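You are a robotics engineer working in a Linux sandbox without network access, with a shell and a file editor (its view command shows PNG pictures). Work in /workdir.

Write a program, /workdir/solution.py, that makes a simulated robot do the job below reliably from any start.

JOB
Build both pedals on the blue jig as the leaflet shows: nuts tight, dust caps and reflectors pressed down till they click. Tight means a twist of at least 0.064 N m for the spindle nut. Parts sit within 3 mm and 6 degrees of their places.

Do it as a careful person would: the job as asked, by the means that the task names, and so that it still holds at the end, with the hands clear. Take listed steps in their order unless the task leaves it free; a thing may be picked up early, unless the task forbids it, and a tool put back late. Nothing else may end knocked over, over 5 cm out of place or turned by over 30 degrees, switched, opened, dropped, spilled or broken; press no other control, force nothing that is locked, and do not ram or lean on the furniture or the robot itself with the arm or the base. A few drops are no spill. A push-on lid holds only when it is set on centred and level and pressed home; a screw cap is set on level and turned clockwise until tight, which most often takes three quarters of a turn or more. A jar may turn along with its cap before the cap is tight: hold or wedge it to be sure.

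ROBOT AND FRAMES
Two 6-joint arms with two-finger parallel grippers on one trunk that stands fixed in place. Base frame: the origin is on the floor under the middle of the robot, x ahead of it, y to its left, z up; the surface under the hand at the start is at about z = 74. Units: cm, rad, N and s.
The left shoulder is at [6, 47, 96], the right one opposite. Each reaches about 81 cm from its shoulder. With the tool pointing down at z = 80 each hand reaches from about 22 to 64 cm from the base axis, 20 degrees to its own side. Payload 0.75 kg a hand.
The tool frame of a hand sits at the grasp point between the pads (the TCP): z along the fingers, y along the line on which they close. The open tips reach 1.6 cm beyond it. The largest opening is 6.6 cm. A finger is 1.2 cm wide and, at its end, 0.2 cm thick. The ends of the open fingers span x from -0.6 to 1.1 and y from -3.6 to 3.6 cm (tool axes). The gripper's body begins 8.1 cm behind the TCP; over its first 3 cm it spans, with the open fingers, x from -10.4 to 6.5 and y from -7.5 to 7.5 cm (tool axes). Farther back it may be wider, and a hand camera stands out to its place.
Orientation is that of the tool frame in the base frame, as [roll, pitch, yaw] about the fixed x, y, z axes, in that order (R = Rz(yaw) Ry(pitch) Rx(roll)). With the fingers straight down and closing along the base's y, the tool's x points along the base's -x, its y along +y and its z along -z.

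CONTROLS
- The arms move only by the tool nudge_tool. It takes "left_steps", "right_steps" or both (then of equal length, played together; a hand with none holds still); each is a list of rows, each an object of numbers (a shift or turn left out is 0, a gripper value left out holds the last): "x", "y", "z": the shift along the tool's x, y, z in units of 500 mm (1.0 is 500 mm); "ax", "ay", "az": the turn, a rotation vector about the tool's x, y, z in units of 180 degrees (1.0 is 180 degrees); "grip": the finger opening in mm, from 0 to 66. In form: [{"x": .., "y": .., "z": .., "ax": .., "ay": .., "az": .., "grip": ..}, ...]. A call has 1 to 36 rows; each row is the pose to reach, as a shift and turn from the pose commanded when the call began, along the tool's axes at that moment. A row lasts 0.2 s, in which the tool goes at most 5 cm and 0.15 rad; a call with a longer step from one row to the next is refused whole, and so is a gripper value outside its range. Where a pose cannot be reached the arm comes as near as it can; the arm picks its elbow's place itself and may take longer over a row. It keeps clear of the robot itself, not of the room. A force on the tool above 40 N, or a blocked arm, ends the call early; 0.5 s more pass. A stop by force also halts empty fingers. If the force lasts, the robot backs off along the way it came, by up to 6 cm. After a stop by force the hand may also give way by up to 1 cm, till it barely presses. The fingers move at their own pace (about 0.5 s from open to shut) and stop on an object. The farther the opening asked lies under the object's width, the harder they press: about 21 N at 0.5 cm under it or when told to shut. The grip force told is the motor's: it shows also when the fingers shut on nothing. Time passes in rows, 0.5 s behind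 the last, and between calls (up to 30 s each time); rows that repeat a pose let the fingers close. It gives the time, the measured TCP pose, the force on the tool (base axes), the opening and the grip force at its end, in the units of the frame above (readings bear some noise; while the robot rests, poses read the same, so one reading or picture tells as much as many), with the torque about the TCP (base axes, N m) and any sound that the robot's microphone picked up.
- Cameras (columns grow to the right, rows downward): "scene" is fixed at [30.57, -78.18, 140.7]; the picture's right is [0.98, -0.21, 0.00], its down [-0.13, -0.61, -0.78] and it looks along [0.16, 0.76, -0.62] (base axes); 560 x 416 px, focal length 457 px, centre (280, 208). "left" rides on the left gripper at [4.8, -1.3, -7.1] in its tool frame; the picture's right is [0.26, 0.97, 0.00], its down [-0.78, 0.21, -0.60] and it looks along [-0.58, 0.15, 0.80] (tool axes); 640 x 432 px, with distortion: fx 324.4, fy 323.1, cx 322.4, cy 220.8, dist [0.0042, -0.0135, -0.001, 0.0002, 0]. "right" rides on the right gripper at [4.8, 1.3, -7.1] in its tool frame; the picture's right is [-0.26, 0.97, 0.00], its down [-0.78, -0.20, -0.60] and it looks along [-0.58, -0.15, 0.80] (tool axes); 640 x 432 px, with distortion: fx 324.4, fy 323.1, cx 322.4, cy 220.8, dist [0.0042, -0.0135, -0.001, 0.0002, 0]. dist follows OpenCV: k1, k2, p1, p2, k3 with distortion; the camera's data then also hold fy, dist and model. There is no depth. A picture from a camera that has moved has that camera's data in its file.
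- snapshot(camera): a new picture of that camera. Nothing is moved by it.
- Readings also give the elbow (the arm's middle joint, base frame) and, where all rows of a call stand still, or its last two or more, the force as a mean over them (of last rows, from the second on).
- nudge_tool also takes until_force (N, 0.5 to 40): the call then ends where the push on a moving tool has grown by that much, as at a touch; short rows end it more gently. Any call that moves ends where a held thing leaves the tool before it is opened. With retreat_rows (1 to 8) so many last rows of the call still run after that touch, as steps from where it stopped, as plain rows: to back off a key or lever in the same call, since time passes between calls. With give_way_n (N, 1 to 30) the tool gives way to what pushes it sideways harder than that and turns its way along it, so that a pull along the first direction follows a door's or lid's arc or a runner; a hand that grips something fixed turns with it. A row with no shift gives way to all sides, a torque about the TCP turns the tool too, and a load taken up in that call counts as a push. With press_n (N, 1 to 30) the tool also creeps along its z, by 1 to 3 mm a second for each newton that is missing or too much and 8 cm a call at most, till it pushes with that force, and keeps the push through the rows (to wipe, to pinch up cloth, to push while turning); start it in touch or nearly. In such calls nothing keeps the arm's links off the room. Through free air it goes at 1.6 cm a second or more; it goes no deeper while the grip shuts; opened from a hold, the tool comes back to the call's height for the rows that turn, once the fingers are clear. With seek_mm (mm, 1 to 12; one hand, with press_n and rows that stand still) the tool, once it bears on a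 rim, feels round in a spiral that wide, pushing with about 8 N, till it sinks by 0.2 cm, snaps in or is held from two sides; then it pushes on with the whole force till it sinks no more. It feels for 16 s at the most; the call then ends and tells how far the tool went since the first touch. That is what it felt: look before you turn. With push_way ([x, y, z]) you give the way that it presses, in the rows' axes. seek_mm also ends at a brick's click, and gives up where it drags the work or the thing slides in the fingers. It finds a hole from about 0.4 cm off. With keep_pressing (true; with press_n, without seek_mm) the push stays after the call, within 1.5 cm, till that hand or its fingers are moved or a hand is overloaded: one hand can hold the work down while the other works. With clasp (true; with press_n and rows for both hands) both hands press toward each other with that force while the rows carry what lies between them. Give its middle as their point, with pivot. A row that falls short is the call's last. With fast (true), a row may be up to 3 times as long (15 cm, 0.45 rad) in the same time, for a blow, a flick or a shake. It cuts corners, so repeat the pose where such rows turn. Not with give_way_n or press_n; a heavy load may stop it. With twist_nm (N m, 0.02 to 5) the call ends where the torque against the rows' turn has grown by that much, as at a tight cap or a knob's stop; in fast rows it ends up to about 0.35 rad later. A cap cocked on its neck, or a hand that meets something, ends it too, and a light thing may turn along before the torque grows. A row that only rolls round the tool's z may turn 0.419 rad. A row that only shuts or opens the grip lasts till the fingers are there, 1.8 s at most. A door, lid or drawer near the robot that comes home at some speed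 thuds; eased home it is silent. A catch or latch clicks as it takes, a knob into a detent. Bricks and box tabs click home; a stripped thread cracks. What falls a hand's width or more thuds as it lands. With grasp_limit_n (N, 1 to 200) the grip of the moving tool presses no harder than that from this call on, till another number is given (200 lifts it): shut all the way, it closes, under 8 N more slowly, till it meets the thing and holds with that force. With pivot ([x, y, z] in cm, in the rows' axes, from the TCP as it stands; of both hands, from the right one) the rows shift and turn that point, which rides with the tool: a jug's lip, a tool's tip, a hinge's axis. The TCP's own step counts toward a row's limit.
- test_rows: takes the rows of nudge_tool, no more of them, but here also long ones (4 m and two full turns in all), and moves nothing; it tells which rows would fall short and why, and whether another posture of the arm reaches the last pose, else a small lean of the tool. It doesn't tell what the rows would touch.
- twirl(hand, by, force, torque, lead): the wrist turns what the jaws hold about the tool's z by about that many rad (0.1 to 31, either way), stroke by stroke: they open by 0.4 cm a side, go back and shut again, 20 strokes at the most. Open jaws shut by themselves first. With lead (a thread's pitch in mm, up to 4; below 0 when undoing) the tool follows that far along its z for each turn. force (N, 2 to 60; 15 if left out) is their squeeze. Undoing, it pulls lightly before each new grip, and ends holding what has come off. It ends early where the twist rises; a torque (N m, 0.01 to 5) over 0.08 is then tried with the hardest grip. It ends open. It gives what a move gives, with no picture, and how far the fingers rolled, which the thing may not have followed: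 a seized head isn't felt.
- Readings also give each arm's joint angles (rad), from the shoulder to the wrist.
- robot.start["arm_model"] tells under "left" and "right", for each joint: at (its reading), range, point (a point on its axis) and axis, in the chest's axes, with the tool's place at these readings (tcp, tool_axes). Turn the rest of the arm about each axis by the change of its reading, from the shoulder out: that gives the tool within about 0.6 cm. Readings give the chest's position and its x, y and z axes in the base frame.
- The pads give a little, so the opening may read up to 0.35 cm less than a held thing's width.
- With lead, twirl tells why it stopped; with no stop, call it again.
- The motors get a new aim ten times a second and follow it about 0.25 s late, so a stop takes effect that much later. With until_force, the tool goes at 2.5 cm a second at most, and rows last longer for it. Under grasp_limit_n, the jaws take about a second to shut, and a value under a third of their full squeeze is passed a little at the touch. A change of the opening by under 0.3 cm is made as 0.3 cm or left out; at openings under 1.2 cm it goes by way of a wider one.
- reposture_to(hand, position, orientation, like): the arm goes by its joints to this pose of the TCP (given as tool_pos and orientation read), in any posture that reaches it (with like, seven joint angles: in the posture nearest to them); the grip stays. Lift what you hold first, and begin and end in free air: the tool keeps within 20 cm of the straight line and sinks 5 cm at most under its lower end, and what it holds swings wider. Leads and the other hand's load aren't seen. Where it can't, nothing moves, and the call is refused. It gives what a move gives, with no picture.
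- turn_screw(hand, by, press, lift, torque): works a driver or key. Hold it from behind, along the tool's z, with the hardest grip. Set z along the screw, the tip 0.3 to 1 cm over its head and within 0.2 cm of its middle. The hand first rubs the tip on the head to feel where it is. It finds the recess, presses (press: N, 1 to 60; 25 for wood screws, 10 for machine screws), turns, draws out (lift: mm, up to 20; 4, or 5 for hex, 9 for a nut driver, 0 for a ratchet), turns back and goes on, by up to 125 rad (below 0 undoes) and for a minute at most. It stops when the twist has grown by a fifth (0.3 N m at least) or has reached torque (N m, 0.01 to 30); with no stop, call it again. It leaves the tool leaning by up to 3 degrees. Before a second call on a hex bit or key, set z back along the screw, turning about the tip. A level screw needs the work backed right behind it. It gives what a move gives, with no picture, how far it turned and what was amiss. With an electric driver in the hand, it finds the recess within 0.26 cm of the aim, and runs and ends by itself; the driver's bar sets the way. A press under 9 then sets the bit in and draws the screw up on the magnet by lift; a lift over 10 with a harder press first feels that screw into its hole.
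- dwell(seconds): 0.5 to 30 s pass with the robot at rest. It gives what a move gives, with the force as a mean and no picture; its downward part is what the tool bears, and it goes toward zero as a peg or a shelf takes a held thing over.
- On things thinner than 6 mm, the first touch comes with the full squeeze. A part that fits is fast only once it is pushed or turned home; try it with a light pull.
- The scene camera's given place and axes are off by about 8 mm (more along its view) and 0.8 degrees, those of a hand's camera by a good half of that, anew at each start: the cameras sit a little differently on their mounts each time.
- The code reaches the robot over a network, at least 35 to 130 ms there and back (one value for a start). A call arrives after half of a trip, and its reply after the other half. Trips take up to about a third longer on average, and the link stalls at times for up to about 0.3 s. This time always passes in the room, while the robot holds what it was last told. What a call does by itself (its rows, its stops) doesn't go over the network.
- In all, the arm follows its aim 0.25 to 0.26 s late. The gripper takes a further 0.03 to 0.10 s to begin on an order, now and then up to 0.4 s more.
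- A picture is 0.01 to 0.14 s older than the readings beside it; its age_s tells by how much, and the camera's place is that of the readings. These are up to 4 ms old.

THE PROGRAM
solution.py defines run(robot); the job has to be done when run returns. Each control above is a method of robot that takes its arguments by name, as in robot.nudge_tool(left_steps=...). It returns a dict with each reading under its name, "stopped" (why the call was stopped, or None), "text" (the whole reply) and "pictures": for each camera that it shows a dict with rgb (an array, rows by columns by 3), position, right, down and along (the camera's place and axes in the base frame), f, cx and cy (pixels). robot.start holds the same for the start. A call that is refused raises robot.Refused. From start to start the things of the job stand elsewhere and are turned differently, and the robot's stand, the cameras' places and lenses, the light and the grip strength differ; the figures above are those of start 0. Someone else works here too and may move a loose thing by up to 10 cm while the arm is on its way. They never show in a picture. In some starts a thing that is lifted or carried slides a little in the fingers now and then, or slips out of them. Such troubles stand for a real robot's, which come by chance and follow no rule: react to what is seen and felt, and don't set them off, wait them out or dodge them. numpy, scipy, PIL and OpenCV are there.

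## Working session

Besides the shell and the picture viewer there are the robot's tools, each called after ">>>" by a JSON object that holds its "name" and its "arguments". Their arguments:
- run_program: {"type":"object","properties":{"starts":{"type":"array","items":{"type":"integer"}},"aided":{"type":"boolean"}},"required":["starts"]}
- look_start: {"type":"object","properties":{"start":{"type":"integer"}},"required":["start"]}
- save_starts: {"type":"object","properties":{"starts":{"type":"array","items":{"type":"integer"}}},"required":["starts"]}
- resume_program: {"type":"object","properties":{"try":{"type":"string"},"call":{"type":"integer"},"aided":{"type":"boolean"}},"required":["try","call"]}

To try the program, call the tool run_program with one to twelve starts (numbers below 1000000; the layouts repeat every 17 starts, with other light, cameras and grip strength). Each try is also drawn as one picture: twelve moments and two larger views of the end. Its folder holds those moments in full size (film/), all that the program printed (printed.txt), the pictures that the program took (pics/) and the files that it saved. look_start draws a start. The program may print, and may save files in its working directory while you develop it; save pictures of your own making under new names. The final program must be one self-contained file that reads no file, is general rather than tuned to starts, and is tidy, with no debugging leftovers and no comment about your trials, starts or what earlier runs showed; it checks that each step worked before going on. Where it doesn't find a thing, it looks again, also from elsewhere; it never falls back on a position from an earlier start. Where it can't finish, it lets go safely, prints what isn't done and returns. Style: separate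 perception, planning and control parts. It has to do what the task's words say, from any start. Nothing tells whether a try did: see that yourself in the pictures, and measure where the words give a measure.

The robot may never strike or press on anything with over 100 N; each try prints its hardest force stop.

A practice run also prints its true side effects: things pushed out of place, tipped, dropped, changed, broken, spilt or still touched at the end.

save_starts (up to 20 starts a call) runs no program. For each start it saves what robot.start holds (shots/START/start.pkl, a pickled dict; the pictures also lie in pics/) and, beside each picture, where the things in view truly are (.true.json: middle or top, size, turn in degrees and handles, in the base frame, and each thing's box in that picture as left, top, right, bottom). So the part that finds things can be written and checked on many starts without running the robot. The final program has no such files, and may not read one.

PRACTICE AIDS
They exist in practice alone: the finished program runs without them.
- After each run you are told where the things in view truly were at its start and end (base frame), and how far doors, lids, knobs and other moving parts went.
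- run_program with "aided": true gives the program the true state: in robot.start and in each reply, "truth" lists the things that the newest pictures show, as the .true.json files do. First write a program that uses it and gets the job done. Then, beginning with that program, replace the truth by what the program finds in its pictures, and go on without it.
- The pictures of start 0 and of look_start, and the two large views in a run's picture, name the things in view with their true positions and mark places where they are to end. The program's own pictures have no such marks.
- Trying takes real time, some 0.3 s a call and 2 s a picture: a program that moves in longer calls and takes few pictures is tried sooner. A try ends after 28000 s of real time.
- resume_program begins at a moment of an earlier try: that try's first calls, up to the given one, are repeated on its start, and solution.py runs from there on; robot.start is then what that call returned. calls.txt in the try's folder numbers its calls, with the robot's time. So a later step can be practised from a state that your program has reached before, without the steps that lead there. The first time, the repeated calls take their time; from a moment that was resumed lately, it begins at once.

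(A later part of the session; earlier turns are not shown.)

```bash
cd /workdir; (OMP_NUM_THREADS=1 timeout 500 python dev/dry.py 3 2>&1 | tail -n 8); cat src/p9_skills.py
```

```text
Not done: the left pedal's cap, the right pedal's cap, the left pedal's reflector, the lef
# ======================================================================================
# Control: what one hand does with the parts
# ======================================================================================

THIN = ('seal', 'washer', 'reflector')
GUIDED = 0.5
ON_SHOULDER = 1.05
STROKE = 48 * DEG
NUT_SQUEEZE = 20
NUT_GAPS = (1.05, 1.37)
TIGHT = 0.08


class Worker:
    """The skills of one arm. Each checks its own result and raises a Mishap where that is wrong."""

    TOUCH, JAMMED, BLOCKED = 3.5, 5.5, 14.0
    SLIPS = (spread([0.015, 0.005, 0.015], [0.15, 0.5, 0.15]), spread([0.15, 0.02, 0.15], [1, 5, 1]),
             spread([0.5, 0.03, 0.5], [2, 14, 2]))
    SHIFTS = (spread([0.02, 0.02, 0], [0, 0, 0.3]), spread([0.3, 0.3, 0.03], [1, 1, 5]))

    def __init__(self, robot, scene, planner, hand):
        self.scene, self.planner, self.hand, self.arm = scene, planner, hand, Arm(robot, hand)
        self.load, self.load_gap, self.parked = None, 0.0, False

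    # ----- moving and looking

    def _check(self, done):
        if self.load and self.hand.gap < 0.4 * self.load_gap:
            part, self.load = self.load, None
            part.lose()
            raise Mishap(f'the {part.name} has left the fingers')
        if not done:
            raise Mishap(f'the {self.hand.name} arm was stopped')

    def move(self, target, step=2.5, **options):
        self._check(self.arm.move(target, step, **options))

    def travel(self, target, grip=None):
        self.parked = False
        path = self.planner.route(self.hand, target, max(self.hand.gap, grip or 0), self.load)
        self._check(self.arm.follow(path, grip=grip))

    def settle(self, target, point, across=0.08, height=0.08, tries=6):
        """Trims until a point of the tool is where it is at a target pose; a blocked tool eases off instead.
        Gives how far over its aim the point has stayed."""
        for left in range(tries, -1, -1):
            error = apply(target, point) - apply(self.hand.tool.pose, point)
            if np.linalg.norm(self.hand.force) > self.BLOCKED:
                self.move(self.hand.tool.pose, free=False)
                break
            if not left or np.hypot(*error[:2]) < across and abs(error[2]) < height:
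                break
            self._check(self.arm.edge(point, 0.7 * error[:2], -0.7 * error[2] * (abs(error[2]) > height)))
        return -error[2]

    def back_off(self, way):
        """Draws the empty fingers back along themselves."""
        target = backed(self.hand.tool.pose, way)
        if self.hand.reaches(target):
            self.arm.move(target, 1.2)

    def park(self):
        if not self.parked:
            spot = np.array([31, 53 * self.hand.side, 103])
            options = [pose(spot, tool_axes(0.25 * self.hand.side, 0.25) @ rz(roll * DEG)) for roll in range(0, 360, 20)]
            self.travel(min(filter(self.hand.reaches, options),
                            key=lambda tool: abs(self.hand.joints_for(tool)[5] - 0.8 * self.hand.joints[5])))
            self.parked = True

    def look(self, skip=None, spun=None):
        """Takes a picture, and fits to it the load, a body that may have spun, and the fixed things."""
        view = self.scene.view(self.hand)
        if self.load:
            grip = pose(apply(self.load.pose, self.load.grasp.point), self.hand.tool.pose[:3, :3])
            view.track(self.load, self.SLIPS, grip)
        if spun:
            self.scene.follow_spin(view, spun)
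        self.scene.anchor(view, [skip, spun])
        return view

    # ----- taking and putting down

    def inspect(self, part, grasp):
        """Goes near a part and finds out exactly how it stands."""
        self.travel(self.planner.grasp_pose(part.pose, grasp, 1), grasp.opening)
        view = self.look(part)
        self.scene.check_loose(view, part)
        if part.parent:
            self._sight(part, view)
        elif not self.scene.spot(part, [view], part.centre, 18):
            raise Mishap(f'the {part.name} is no longer there')

    def _sight(self, part, view):
        """Fits a part that is about to be taken; it is gone if neither its edges nor its colours show."""
        support = view.track(part, self.SHIFTS, pose(part.centre), 0.4)
        if support < 0.4 and view.count > 12 and (support < 0.15 or view.presence(part) < 0.85):
            part.lose()
            raise Mishap(f'the {part.name} is no longer there')

    def pick(self, part, grasp):
        def target(share=0.0):
            return self.planner.grasp_pose(part.pose, grasp, share)

        pad, planned, before = apply(inverse(grasp.tool), grasp.point), target(), target(0.6)
        self.travel(before, grasp.opening)
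        try:
            self._sight(part, self.look(part))
            self.move(target(0.3), 1.2)
            self._sight(part, self.look(part))
            self.move(raised(target(0.04), 0.25), 0.8)
            self.settle(raised(target(), 0.25), pad, 0.12, 0.2, 3)
            self._sight(part, self.look(part))
            if self.settle(raised(target(), -0.15 * (part.parent is None and part.name in THIN)), pad) > 0.6:
                raise Mishap(f'something keeps the fingers from the {part.name}')
            self.arm.grip(0, 2, grasp_limit_n=GRIP_LIMITS.get(part.name, 200))
            if not max(0.12, grasp.width - 0.36) < self.hand.gap < grasp.width + 0.3:
                self.arm.grip(grasp.opening)
                part.loosen(self.SHIFTS[1], pose(part.centre))
                raise Mishap(f'the fingers missed the {part.name}')
            self._lift(part, grasp)
        except Mishap:
            part.failures.append(planned)
            self.arm.move(before, 1.2)
            raise

    def _lift(self, part, grasp):
        """Lifts a gripped part clear. If it jams in its holder and takes the tray along, both are put back."""
        tray, gripped = part.parent, self.hand.tool.pose
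        self._take_up(part, grasp)
        self.move(raised(gripped, LIFT), 0.6)
        if tray and self.hand.force[2] < -self.JAMMED and self.scene.view(self.hand).match([tray])[0] < 0.3:
            self.move(gripped, 0.4, free=False)
            self._let_go().reset(tray, part.home, self.SHIFTS[0])
            part.state = 'free'
            tray.loosen(SHOVES[0])
            raise Mishap(f'the {part.name} jams in its holder')
        self.look()

    def _take_up(self, part, grasp):
        """From now on the part rides with the tool, centred and squared by the pads."""
        tool, tray = self.hand.tool, part.parent
        part.attach(tool)
        part.local = part.local @ pose(grasp.point, turn(grasp.skew)) @ pose(-grasp.point)
        part.loosen(spread([0.05, 0.15, 0.05], 1.5 + np.linalg.norm(grasp.skew) / DEG / 4), pose(apply(part.pose, grasp.point), tool.pose[:3, :3]))
        local, rows = part.seen_from(tool)
        self.scene.belief.observe([(rows[:3] - skew(local[:3, :3] @ grasp.point) @ rows[3:])[1], -(skew(local[:3, 2]) @ rows[3:])[1]],
                                  [-apply(local, grasp.point)[1], -local[1, 2]], np.array([0.02, DEG]))
        part.state, part.holder, part.grasp = 'held', self.hand, grasp
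        self.load, self.load_gap = part, self.hand.gap
        if tray:
            tray.loosen(spread([0.08, 0.08, 0], [0, 0, 0.3]))

    def _let_go(self):
        part, self.load = self.load, None
        self.arm.grip(max(part.grasp.width + 1.0, 1.6))
        part.holder = None
        return part

    def set_down(self, goal):
        """Puts the load on the table."""
        def target(height):
            tool = goal @ inverse(self.load.local)
            return raised(tool, height + max(0, TABLE - apply(tool, PAD)[:, 2].min()))

        self.travel(target(LIFT))
        self.look()
        self.move(target(0.5), 0.6)
        self.settle(target(0.4), self.load.local[:3, 3], 0.3, 0.15, 3)
        for height in (0.0, -0.25, -0.5):
            self.move(target(height), 0.3, free=False)
            if self.hand.force[2] > self.TOUCH:
                break
        self.move(target(0), 0.3, free=False)
        part = self._let_go()
        part.reset(None, goal, self.SHIFTS[1])
        part.state = 'free'
        self.back_off(STAND_OFF)
        if not self.scene.spot(part, [self.look(part)], part.centre, 18):
            raise Mishap(f'the {part.name} did not stay where it was put')

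    # ----- fitting

    def _offset(self, place):
        """How far the load lies beside the way into its place, and the height of its foot there. What counts is
        the point that meets the rim or, once the place guides the load, the point that the fingers hold."""
        local = inverse(place.base.pose) @ self.load.pose
        depth = place.fit.entry - local[2, 3]
        along = self.load.grasp.point[2] if depth > GUIDED else max(depth, 0)
        beside = (apply(local, along * EZ) - place.local(0)[:3, 3]) * [1, 1, 0]
        return place.base.pose[:3, :3] @ beside, local[2, 3]

    def _feel(self, place, rise=0.0):
        """The offset as a picture shows it while the load may be moving the pedal, and how far that is lifted."""
        place.pedal.rock(0 if place.kind == 'spindle' else 1.2, rise)
        self.look(spun=place.pedal.body)
        found = *self._offset(place), place.pedal.sway.local[2, 3]
        place.pedal.rock(0)
        return found

    def _caught(self, place, target):
        """Whether the nut has caught its thread: lifted a little, it then takes the spindle along."""
        for aim in (0.35, 0.55, 0.75):
            self.move(target(place.fit.entry + aim), 0.6, free=False)
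            if self._offset(place)[1] > place.fit.entry + 0.25:
                break
        _, height, rise = self._feel(place, 0.3)
        return rise > max(0.2, height - place.fit.entry + 0.25)

    def _sink(self, place, target, aim):
        """Lowers the load until it is deep enough to let go, or bears on something."""
        fit, stride = place.fit, 0.9
        while aim > fit.release - 0.8:
            aim = max(aim - stride, fit.release) if aim > fit.release else aim - 0.25
            self.move(target(aim), 0.3 if stride < 1 else 0.4, free=False, rest=0)
            height = self._offset(place)[1]
            if height < fit.release + 0.15 or (self.hand.force[2] > self.TOUCH and height - aim > 0.25) or height - aim > 1:
                return
            stride = 0.3 if height - aim > 0.25 or height > fit.entry - 0.3 else 1.2

    def find_flats(self, goal):
        """Looks at the shoulder of the held spindle in several lights, while it hangs upright over its goal."""
        views = []
        for angle in (-25 * DEG, 25 * DEG, 0):
            tool = raised(goal @ pose(axes=rz(angle)) @ inverse(self.load.local), 4.5)
            if not angle or self.hand.reaches(tool) and self.planner.room(self.hand, tool, self.hand.gap)[0] > 1.5:
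                self.travel(tool)
                views.append(self.look())
        with self.scene.recalling():
            self.scene.find_flats(self.load, views)

    def _twists(self, place, start, span):
        """Turns about the socket, in small steps from a start to either side, for which there is room and reach."""
        pivot, tool, steps = place.pose(0), self.hand.tool.pose, []
        for way in (1, -1):
            for angle in way * np.arange(3, span + 1, 3) * DEG:
                turned = pivot @ pose(axes=rz(angle)) @ inverse(pivot) @ tool
                if not self.hand.reaches(turned) or self.planner.room(self.hand, turned, self.hand.gap)[0] < 0.8:
                    break
                steps.append(start + angle)
            steps += steps[-2::-1] if way > 0 else []
        return steps + [start]

    def insert(self, place, goal):
        """Lowers the load into its place. Where it meets a rim it is lifted off, moved over and lowered again.
        The tool keeps the load upright until that is guided; from then on the load may pivot in the pads.
        A spindle that bears on its shoulder is twisted until it sinks."""
        def target(height):
            upright, held = place.pose(height, yaw + twist), self.load.grasp.point
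            axes = (upright @ inverse(self.load.local if hold is None else hold))[:3, :3]
            return pose(apply(upright, held) + lead - axes @ apply(self.load.local, held), axes)

        fit, yaw, clicks = place.fit, place.yaw_of(goal), self.arm.clicks
        hold, lead, twist = None, np.zeros(3), 0.0
        self.travel(target(fit.entry + 1.6))
        self.look(spun=place.pedal.body)
        height = fit.entry
        self.move(target(height + 0.9), 0.6)
        self.look()
        for hop in range(18):
            self.move(target(height + 0.4), 0.6, free=False, rest=0)
            if hop == 0:
                lead -= 0.7 * self._feel(place)[0]
            before = self.load.local if hold is None else hold
            self._sink(place, target, height + 0.4)
            beside, height, _ = self._feel(place)
            place.clicked = place.kind in SNAPS and self.arm.clicks > clicks
            deep = height < fit.deep + 0.025 * hop * (place.kind in SNAPS)
            inside = place.clicked or deep and np.linalg.norm(beside) < fit.snug * (1 + hop / 8)
            if self._caught(place, target) if place.kind == 'nut' and not (inside and hop > 8) else inside:
                break
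            lead = np.clip(lead - 0.5 * beside, -0.6, 0.6)
            hold = before if height < fit.entry - GUIDED else None
            if place.kind == 'spindle' and height < ON_SHOULDER:
                for twist in self._twists(place, twist, 33 if hop % 4 == 3 else 9):
                    self.move(target(height - 0.6), 0.6, free=False, rest=0)
                    if self._offset(place)[1] < height - 0.3:
                        height -= 0.6
                        break
        else:
            self.move(target(fit.entry + 1.6), 0.6, free=False)
            raise Mishap(f'the {place.kind} does not go in')
        hold = before
        self.move(target(height), 0.3, free=False)
        self._leave(place, yaw)

    def _leave(self, place, yaw):
        """Lets go of the load and sees that it has come to rest in its place."""
        part = self._let_go()
        place.take(yaw)
        place.pedal.seat.loosen(spread([0.02, 0.02, 0], [0.1, 0.1, 0]))
        for way in (3.5, 3.0):
            self.back_off(way)
            if self.scene.confirms(self.look(part, place.pedal.body), part):
                return
        part.lose()
        raise Mishap(f'the {part.name} is not in its place')

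    # ----- working on what is built

    def press(self, part, pedal, axes):
        """Presses a part's top with shut fingertips, ever harder, and tells whether it clicked.
        The push aims at the socket, so that it doesn't rock the spindle, and begins only in firm touch."""
        def target(height):
            return raised(pad_pose(apply(part.pose, part.shape.points[:, 2].max() * EZ), axes, 0.02), height)

        def on_top():
            beside = apply(self.hand.tool.pose, tip) - apply(target(0), tip)
            return beside[2] > -0.35 and np.hypot(*beside[:2]) < 0.6

        tip, clicks = pad_point(axes, 0.02), self.arm.clicks
        self.travel(target(2))
        self.arm.grip(0, grasp_limit_n=200)
        self.look(spun=pedal.body)
        self.move(target(0.6), 0.6)
        self.look(spun=pedal.body)
        self.settle(target(0.35), tip, 0.08, 0.15, 4)
        for depth in np.arange(0.1, 0.5, 0.05):
            self.settle(target(-depth), tip, tries=1)
            if self.hand.force[2] > self.TOUCH + 1 and apply(self.hand.tool.pose, tip)[2] < apply(target(0.25), tip)[2]:
                break
        touch, way = self.hand.tool.pose, unit(pedal.seat.position - apply(target(0), tip))
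        for force in range(16, SNAPS[part.name].force + 1, 8):
            if self.arm.clicks > clicks or not (
                    on_top() and self.arm.push(touch, tip, way, [*np.linspace(5, force, 1 + force // 5), force, force, force / 2, 4])):
                break
        slid = self.arm.clicks == clicks and not on_top()
        self.move(target(2), 0.8)
        if slid:
            part.failures.append(target(0))
            raise Mishap(f'the fingertips slid off the {part.name}')
        return self.arm.clicks > clicks

    def sweep(self, body, by, end, axes):
        """Pushes the body round on its spindle by an angle."""
        def target(angle):
            return push_pose(body.pose, angle, np.sign(by), end, axes)

        start = -RUN_UP * np.sign(by)
        self.travel(raised(target(start), 3))
        self.arm.grip(0, grasp_limit_n=200)
        before = body.local
        self.look(spun=body)
        by -= turn_vector(body.local[:3, :3] @ before[:3, :3].T)[2]
        self.move(target(start), 0.8)
        self.settle(target(start), FINGER_TIP * EZ, 0.3, 0.15, 3)
        angles = np.linspace(start, by, 2 + int(abs(by - start) / (4 * DEG)))
        last = target(by + start / 3)
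        self._check(self.arm.follow([self.hand.joints_for(target(angle)) for angle in angles[1:]], free=False))
        body.local = body.local @ pose(axes=rz(by))
        self.move(raised(last, 3), 0.8)
        self.look(spun=body)

    def centre_washer(self, pedal, axes):
        """Pinches a washer to the middle. The fingertips have to pass just over the barrel's rim,
        so they go higher after meeting the barrel, and lower after missing it."""
        def target(height):
            return pad_pose(apply(pedal.sway.pose, height * EZ), axes, 0.08)

        height = NUT_HOME - 0.1
        self.travel(backed(target(height), 4), 3.2)
        self.look(spun=pedal.body)
        self.move(backed(target(height), 1.5), 1.2)
        self.look(spun=pedal.body)
        self.move(target(height), 0.8)
        for _ in range(8):
            self.settle(target(height), pad_point(axes, 0.08), 0.15, 0.05, 4)
            self.arm.grip(0, 3, grasp_limit_n=NUT_SQUEEZE)
            height += 0.06 if self.hand.gap > 2 * WASHER_RADIUS + 0.1 else -0.06
            self.arm.grip(3.2)
        self.back_off(4)

    def _twist(self, idle):
        """How much harder than in idle strokes the fingers twist; a high reading is repeated, as one alone is noisy."""
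        if len(idle) < 5:
            return 0.0
        readings = [self.hand.torque[2] - np.median(idle)]
        while len(readings) < 5 and np.mean(readings) > TIGHT / 2:
            self.arm.wait()
            readings.append(self.hand.torque[2] - np.median(idle))
        return np.mean(readings)

    def _stroke(self, target, step, idle):
        """Grips the nut and turns it on in steps, small ones once it resists; tells whether it got tight."""
        done, turned = self.arm.grip(0, grasp_limit_n=NUT_SQUEEZE), 0.0
        while self.hand.gap > NUT_GAPS[0]:
            self._check(done)
            twist = self._twist(idle)
            resists = twist > TIGHT / 2
            if twist < TIGHT and turned >= STROKE + 12 * DEG * resists:
                idle += [] if resists else [self.hand.torque[2]]
                break
            ahead = turned + 6 * DEG if resists else min(turned + step, STROKE)
            angles = np.linspace(turned, ahead, 2 + int((ahead - turned) / (8.1 * DEG)))[1:]
            done = self.arm.follow([self.hand.joints_for(raised(target(angle), -0.15)) for angle in angles], free=False, rest=0)
            if twist >= TIGHT and turned > 0:
                return True
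            turned = ahead
        return False

    def screw(self, nut, pedal, axes, idle, strokes):
        """Runs the nut down by some strokes and tells whether it got tight; idle gathers the twist of free strokes.
        The fingers grip lower after sliding off the nut, and higher while their gap is that of the washer under it."""
        def target(turned):
            middle = max(nut.local[2, 3] + 0.3, NUT_HOME + 0.5) + lift
            return pad_pose(apply(pedal.sway.pose, middle * EZ), rz(-turned) @ axes, 0.4)

        lift, wide, missed = 0.0, 0, 0
        self.travel(backed(target(0), 4), 2.3)
        self.look(spun=pedal.body)
        self.move(backed(target(0), 1.5), 1.2)
        for stroke in range(strokes):
            if stroke % 4 == 0 or missed:
                nut.loosen(spread([0, 0, 0.03], [0, 0, 15]))
                view = self.look(spun=pedal.body)
                if missed > 2 and not self.scene.confirms(view, nut):
                    nut.lose()
                    raise Mishap('the nut has come off')
            self.move(target(0), 2.9)
            self.settle(target(0), pad_point(axes, 0.4), 0.15, 0.1, 4)
            near = nut.local[2, 3] < NUT_HOME + 0.14
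            try:
                tight, gap = self._stroke(target, STROKE / 4 if near else STROKE, idle), self.hand.gap
            finally:
                self.arm.grip(2.3)
            if tight:
                return True
            wide, missed = (wide + 1) * (gap > NUT_GAPS[1]), (missed + 1) * (gap < NUT_GAPS[0])
            lift = np.clip(lift + 0.05 * (wide > 3) - 0.08 * (missed > 0), -0.3, 0.2)
            if not missed:
                closing = (inverse(pedal.sway.pose) @ self.hand.tool.pose)[:2, 1]
                nut.local = pose(max(nut.local[2, 3] - NUT_PITCH / 6, NUT_HOME) * EZ, rz(math.atan2(*closing[::-1])))
        return False
```

```bash
cd /workdir; cat src/pa_job.py
```

```text
# ======================================================================================
# The job
# ======================================================================================

class Job:
    """Takes the leaflet's steps in their order, each on both pedals."""

    STEPS = ('spindle', 'seal', 'inner bearing', 'body', 'outer bearing', 'washer', 'nut', 'cap', 'reflector')
    LOOKOUTS = ((42, 45), (41, 24), (40, 4), (61, 4), (62, 25), (62, 46))
    IN_LINE = math.pi / 2

    def __init__(self, robot):
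        self.robot, self.scene = robot, Scene(robot)
        self.planner = Planner(self.scene)
        self.workers = {hand: Worker(robot, self.scene, self.planner, hand) for hand in self.scene.hands}
        self.places, self.crooked, self.sights = [], [], 0

    def use(self, hand):
        """The worker of a hand, with the other hand out of its way."""
        for worker in self.workers.values():
            if worker.hand is not hand:
                worker.park()
        return self.workers[hand]

    def attempt(self, action, *arguments):
        """Tries an action until it works, a few times at most; tells whether it did."""
        for _ in range(6):
            try:
                action(*arguments)
                return True
            except (Mishap, self.robot.Refused) as mishap:
                print(f'Mishap: {mishap}.')
        return False

    # ----- finding things

    def view_of(self, point, distance, sight=-EZ, hands=None, spun=None):
        hand, tool = self.planner.vantage(point, distance, sight, hands)
        worker = self.use(hand)
        worker.travel(tool, None if worker.load else 6.6)
        return worker.look(spun=spun) if self.scene.fixed else self.scene.view(hand)

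    def next_sight(self):
        """A line of sight: straight down at first, and then slanting in ever new directions."""
        self.sights += 1
        return -EZ + 0.55 * (self.sights > 1) * rz(2.2 * self.sights) @ EX

    def views_around(self, point, distance, hands=None):
        views = []
        for _ in range(3):
            with contextlib.suppress(Mishap):
                views.append(self.view_of(point, distance, self.next_sight(), hands))
        return views

    def survey(self):
        """Views of the whole table."""
        sight, views = self.next_sight(), []
        for hand, (x, y) in itertools.product(self.scene.hands, self.LOOKOUTS):
            with contextlib.suppress(Mishap):
                views.append(self.view_of(np.array([x, y * hand.side, TABLE]), 32, sight, [hand]))
        return views

    def explore(self):
        """Finds everything, and gives each pedal the parts on its own side."""
        scene = self.scene
        scene.fixed = []
        views = self.survey()
        with scene.recalling():
            if not scene.lay_out(views):
                raise Mishap('the jig and the trays were not found')
            for part in scene.parts:
                if part.state == 'lost':
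                    scene.spot(part, views)
        for part in scene.parts:
            if part.state == 'lost':
                with contextlib.suppress(Mishap):
                    self.find(part)
        for kind in self.STEPS:
            parts = sorted((part for part in scene.parts if part.name == kind), key=lambda part: -part.position[1])
            wanted = itertools.product(scene.pedals.values(), (1, -1) if kind == 'reflector' else (0,))
            self.places += [Place(pedal, kind, part, end) for (pedal, end), part in zip(wanted, parts)]

    def find(self, part):
        """Looks for a lost part around where it was last, and then all over the table."""
        last = np.array([*part.centre[:2], TABLE + 2])
        if not (on_table(last) and self.follow_up(part, self.views_around(last, 30), last, 30)
                or self.follow_up(part, self.survey(), last, np.inf)):
            part.reset(None, pose(last), spread(0, 0))
            raise Mishap(f'the {part.name} was not found')

    def follow_up(self, part, views, last, within):
        """Looks closely at whatever may be a part in some views, and at its holder; tells whether it was found."""
        with self.scene.recalling():
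            leads = Hunt(self.scene, part, views).leads(last, within) if views else []
        if part.tray and np.linalg.norm(((home := part.tray.pose @ part.home)[:3, 3] - last)[:2]) < min(within, 2.5):
            leads.append(home)
        for lead in leads:
            part.reset(None, lead, spread(0, 0))
            part.state = 'free'
            close = self.views_around(part.centre, 14 + 1.5 * part.shape.radius)
            with self.scene.recalling():
                if self.scene.spot(part, close, part.centre, part.shape.radius + 3):
                    return True
        return False

    def sits(self, place):
        """Looks from two sides whether a part that was lost over its place has got into it.
        A spindle has to show in both views, and is still free if it stands on its shoulder."""
        part, last, seat, spindle = place.part, place.part.pose, place.pose(place.fit.seat), place.kind == 'spindle'
        if np.linalg.norm((part.centre - seat[:3, 3])[:2]) > 3:
            return False
        views = []
        for across in (-0.7, 0.7):
            sight = np.array([1.8 if place.fit.lean > 0 else 0.4, across, -1])
            with contextlib.suppress(Mishap):
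                views.append(self.view_of(apply(seat, part.shape.middle), 11 + part.shape.radius, sight, spun=place.pedal.body))
        place.take(place.yaw_of(last))
        part.loosen(spread([0, 0, 0.6 * spindle], 0))
        with self.scene.recalling():
            shows = sum(self.scene.confirms(view.recall(self.scene.things), part) for view in views)
        if shows <= spindle:
            part.reset(None, last, spread(0, 0))
            part.lose()
        elif spindle and part.local[2, 3] > place.fit.deep:
            part.attach(None)
            part.state = 'free'
        return part.state != 'lost'

    # ----- the steps

    def build(self, place):
        """Brings a part to its place and does what makes it stay there."""
        part, pedal = place.part, place.pedal
        for _ in range(8):
            if part.state != 'built':
                self.bring(place)
        if part.state != 'built':
            raise Mishap(f'the {part.name} does not get to its place')
        if place.kind == 'body':
            pedal.body = part
            self.turn(pedal, self.IN_LINE, math.pi, 10 * DEG)
        elif place.kind == 'nut':
            self.tighten(place)
        elif place.kind in SNAPS and not place.clicked:
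            self.press(place)
        place.done = True

    def leg(self, place, detour=None):
        """The next leg of a part's way. A loose part that allows no grasp may have been seen wrongly."""
        leg = self.planner.plan(place, detour)
        if leg.hand is None:
            if place.part.parent is None:
                place.part.lose()
            raise Mishap(f'no grasp takes the {place.kind} to its place')
        return leg

    def bring(self, place, detour=None):
        """Takes a part one leg nearer to its place."""
        part = place.part
        from_holder = part.state == 'free' and part.parent is not None
        if part.state != 'held':
            for lost in self.scene.parts:
                if lost.state == 'lost' and lost is not part and lost.position.any():
                    with contextlib.suppress(Mishap):
                        self.find(lost)
            if part.state == 'lost':
                if self.sits(place):
                    return
                self.find(part)
            self.make_way(place)
            leg = self.leg(place, detour)
            self.use(leg.hand).inspect(part, leg.grasp)
            leg = self.leg(place, detour)
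            self.use(leg.hand).pick(part, leg.grasp)
        leg = self.leg(place, detour)
        if leg.final and place.kind == 'spindle' and not from_holder:
            self.use(leg.hand).find_flats(leg.target)
            leg = self.leg(place, detour)
        if leg.final:
            self.use(leg.hand).insert(place, leg.target)
        else:
            self.use(leg.hand).set_down(leg.target)

    def bring_forward(self, place):
        """Moves a loose part to a handier spot, if by its turn the pedals would bar the way to it."""
        earlier = [one for one in self.places[:self.places.index(place)] if not one.done]
        with self.scene.imagining([(one.part, one.base, one.local(one.fit.seat, self.IN_LINE)) for one in earlier]):
            later = self.planner.plan(place).cost
        if later > self.planner.REGRASP and later > self.planner.plan(place, True).cost + 2:
            self.bring(place, True)

    def make_way(self, place):
        """Turns a body on its spindle, if it is in the way of a part or holds a channel out of reach."""
        detour = False if place.end else None
        best = (self.planner.plan(place, detour).cost, None, 0)
        pedals = [place.pedal] if place.end else self.scene.pedals.values()
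        for pedal, by in itertools.product(pedals, sorted(np.arange(-165, 181, 15) * DEG, key=abs)[1:]):
            if pedal.body and best[0] > (5 if place.end else 30) + abs(by) and (place.end or abs(by) < 1.6):
                with self.scene.imagining([(pedal.body, pedal.sway, pedal.body.local @ pose(axes=rz(by)))]):
                    option = self.planner.plan(place, detour).cost + 3 + abs(by), pedal, by
                best = min(best, option, key=lambda one: one[0])
        _, pedal, by = best
        if pedal:
            self.turn(pedal, pedal.yaw + by, 2 * math.pi, 7 * DEG)

    def turn(self, pedal, yaw, period, tolerance):
        """Pushes a body round until it has a yaw; each push goes farther by what the last one that way fell short."""
        short = {1: 0.0, -1: 0.0}
        for _ in range(10):
            before = pedal.yaw
            by = wrap(yaw - before, period)
            if abs(by) < tolerance:
                return
            way = int(np.sign(by))
            by = by / math.ceil(abs(by) / (65 * DEG)) + way * short[way]
            hand, end, axes = self.planner.sweep(pedal.body, by)
            self.use(hand).sweep(pedal.body, by, end, axes)
            short[way] = np.clip(way * wrap(before + by - pedal.yaw), -4 * DEG, 10 * DEG)
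        raise Mishap('the body does not turn as it should')

    def screw(self, place, strokes):
        """Screws a nut on and tells whether it is tight. The tool is always held the same way, so that the twists compare."""
        place.wrench = place.wrench or (*self.planner.fingertips(
            place.part, apply(place.pedal.sway.pose, (NUT_HOME + 0.6) * EZ), 0.3, 2.3, (0, -STROKE / 2, -STROKE)), [])
        hand, axes, idle = place.wrench
        try:
            return self.use(hand).screw(place.part, place.pedal, axes, idle, strokes)
        finally:
            self.workers[hand].back_off(4)

    def centre_washer(self, pedal, nut):
        """Sees that the washer has not been knocked aside while the nut was set on."""
        def washer_offset():
            view = self.view_of(pedal.body.centre, 20, spun=pedal.body)
            return view.washer_offset(apply(pedal.sway.pose, NUT_HOME * EZ), nut)

        if np.linalg.norm(offset := washer_offset()) > 0.16:
            along = math.atan2(offset[1], offset[0]) + math.pi / 2
            hand, axes = self.planner.fingertips(nut, apply(pedal.sway.pose, NUT_HOME * EZ), 0.02, 3.2,
                                                 costs=lambda azimuth: (wrap(azimuth - along, math.pi) / 0.2) ** 2)
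            self.use(hand).centre_washer(pedal, axes)
            if np.linalg.norm(washer_offset()) > 0.16:
                raise Mishap('the washer is off centre')

    def tighten(self, place):
        """Screws a nut on by a turn, centres the washer while that is still loose, and screws the nut tight."""
        if not place.wrench:
            self.screw(place, 6)
        self.attempt(self.centre_washer, place.pedal, place.part)
        if not self.screw(place, 70):
            raise Mishap('the nut does not get tight')
        with contextlib.suppress(Mishap):
            self.view_of(place.pedal.body.centre, 20, hands=[place.wrench[0]], spun=place.pedal.body)

    def press(self, place):
        """Presses a cap or a reflector home. One that stays silent under the hardest push twice may be home already."""
        part, pedal = place.part, place.pedal
        length = math.atan2(part.pose[1, 1], part.pose[0, 1])
        hand, axes = self.planner.fingertips(part, apply(part.pose, (part.shape.points[:, 2].max() + 0.4) * EZ), 0.02, 0,
                                             costs=lambda azimuth: abs(place.end) * (wrap(azimuth - length, math.pi) / 0.4) ** 2)
        place.clicked = any(self.use(hand).press(part, pedal, axes) for _ in range(2)) or self.is_home(place)
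        if not place.clicked:
            raise Mishap(f'the {part.name} does not click')
        place.take(place.yaw_of(part.pose))

    def is_home(self, place):
        """Looks from the side whether a part is as deep as it goes."""
        part = place.part
        part.loosen(spread([0, 0, 0.25], 0))
        self.view_of(apply(part.pose, part.shape.points[:, 2].max() * EZ), 13, 1.8 * EX - EZ, spun=place.pedal.body)
        return part.local[2, 3] < SNAPS[place.kind].home + 0.12

    def straighten(self, pedal):
        """Sees that a body is in line with the jig."""
        self.view_of(pedal.body.centre, 20, spun=pedal.body)
        self.turn(pedal, self.IN_LINE, math.pi, 2.5 * DEG)

    def work(self):
        for worker in self.workers.values():
            self.attempt(worker.park)
        if not self.places and not self.attempt(self.explore):
            return
        for place in self.places:
            if place.kind in ('body', 'cap') and place.part.state == 'free' and not self.places[0].done:
                self.attempt(self.bring_forward, place)
                self.attempt(self.empty_hands)
        for k, place in enumerate(self.places):
            if not place.done and all(one.done or one.end for one in self.places[:k] if one.pedal is place.pedal):
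                self.attempt(self.build, place)
                self.attempt(self.empty_hands)
        self.crooked = [pedal for pedal in self.scene.pedals.values() if pedal.body and not self.attempt(self.straighten, pedal)]

    def empty_hands(self):
        for worker in self.workers.values():
            if worker.load:
                worker.set_down(self.planner.parking(worker.load))

    def finish(self):
        """Lets go, takes the hands clear and tells what is not done."""
        self.attempt(self.empty_hands)
        for worker in self.workers.values():
            self.attempt(worker.park)
        undone = [str(place) for place in self.places if not place.done] if self.places else ['the whole job']
        undone += ['bringing a body in line with the jig'] * len(self.crooked)
        print('Not done: ' + ', '.join(undone) + '.' if undone else 'Both pedals are built.')


def run(robot):
    job = Job(robot)
    try:
        job.work()
    finally:
        job.finish()
```

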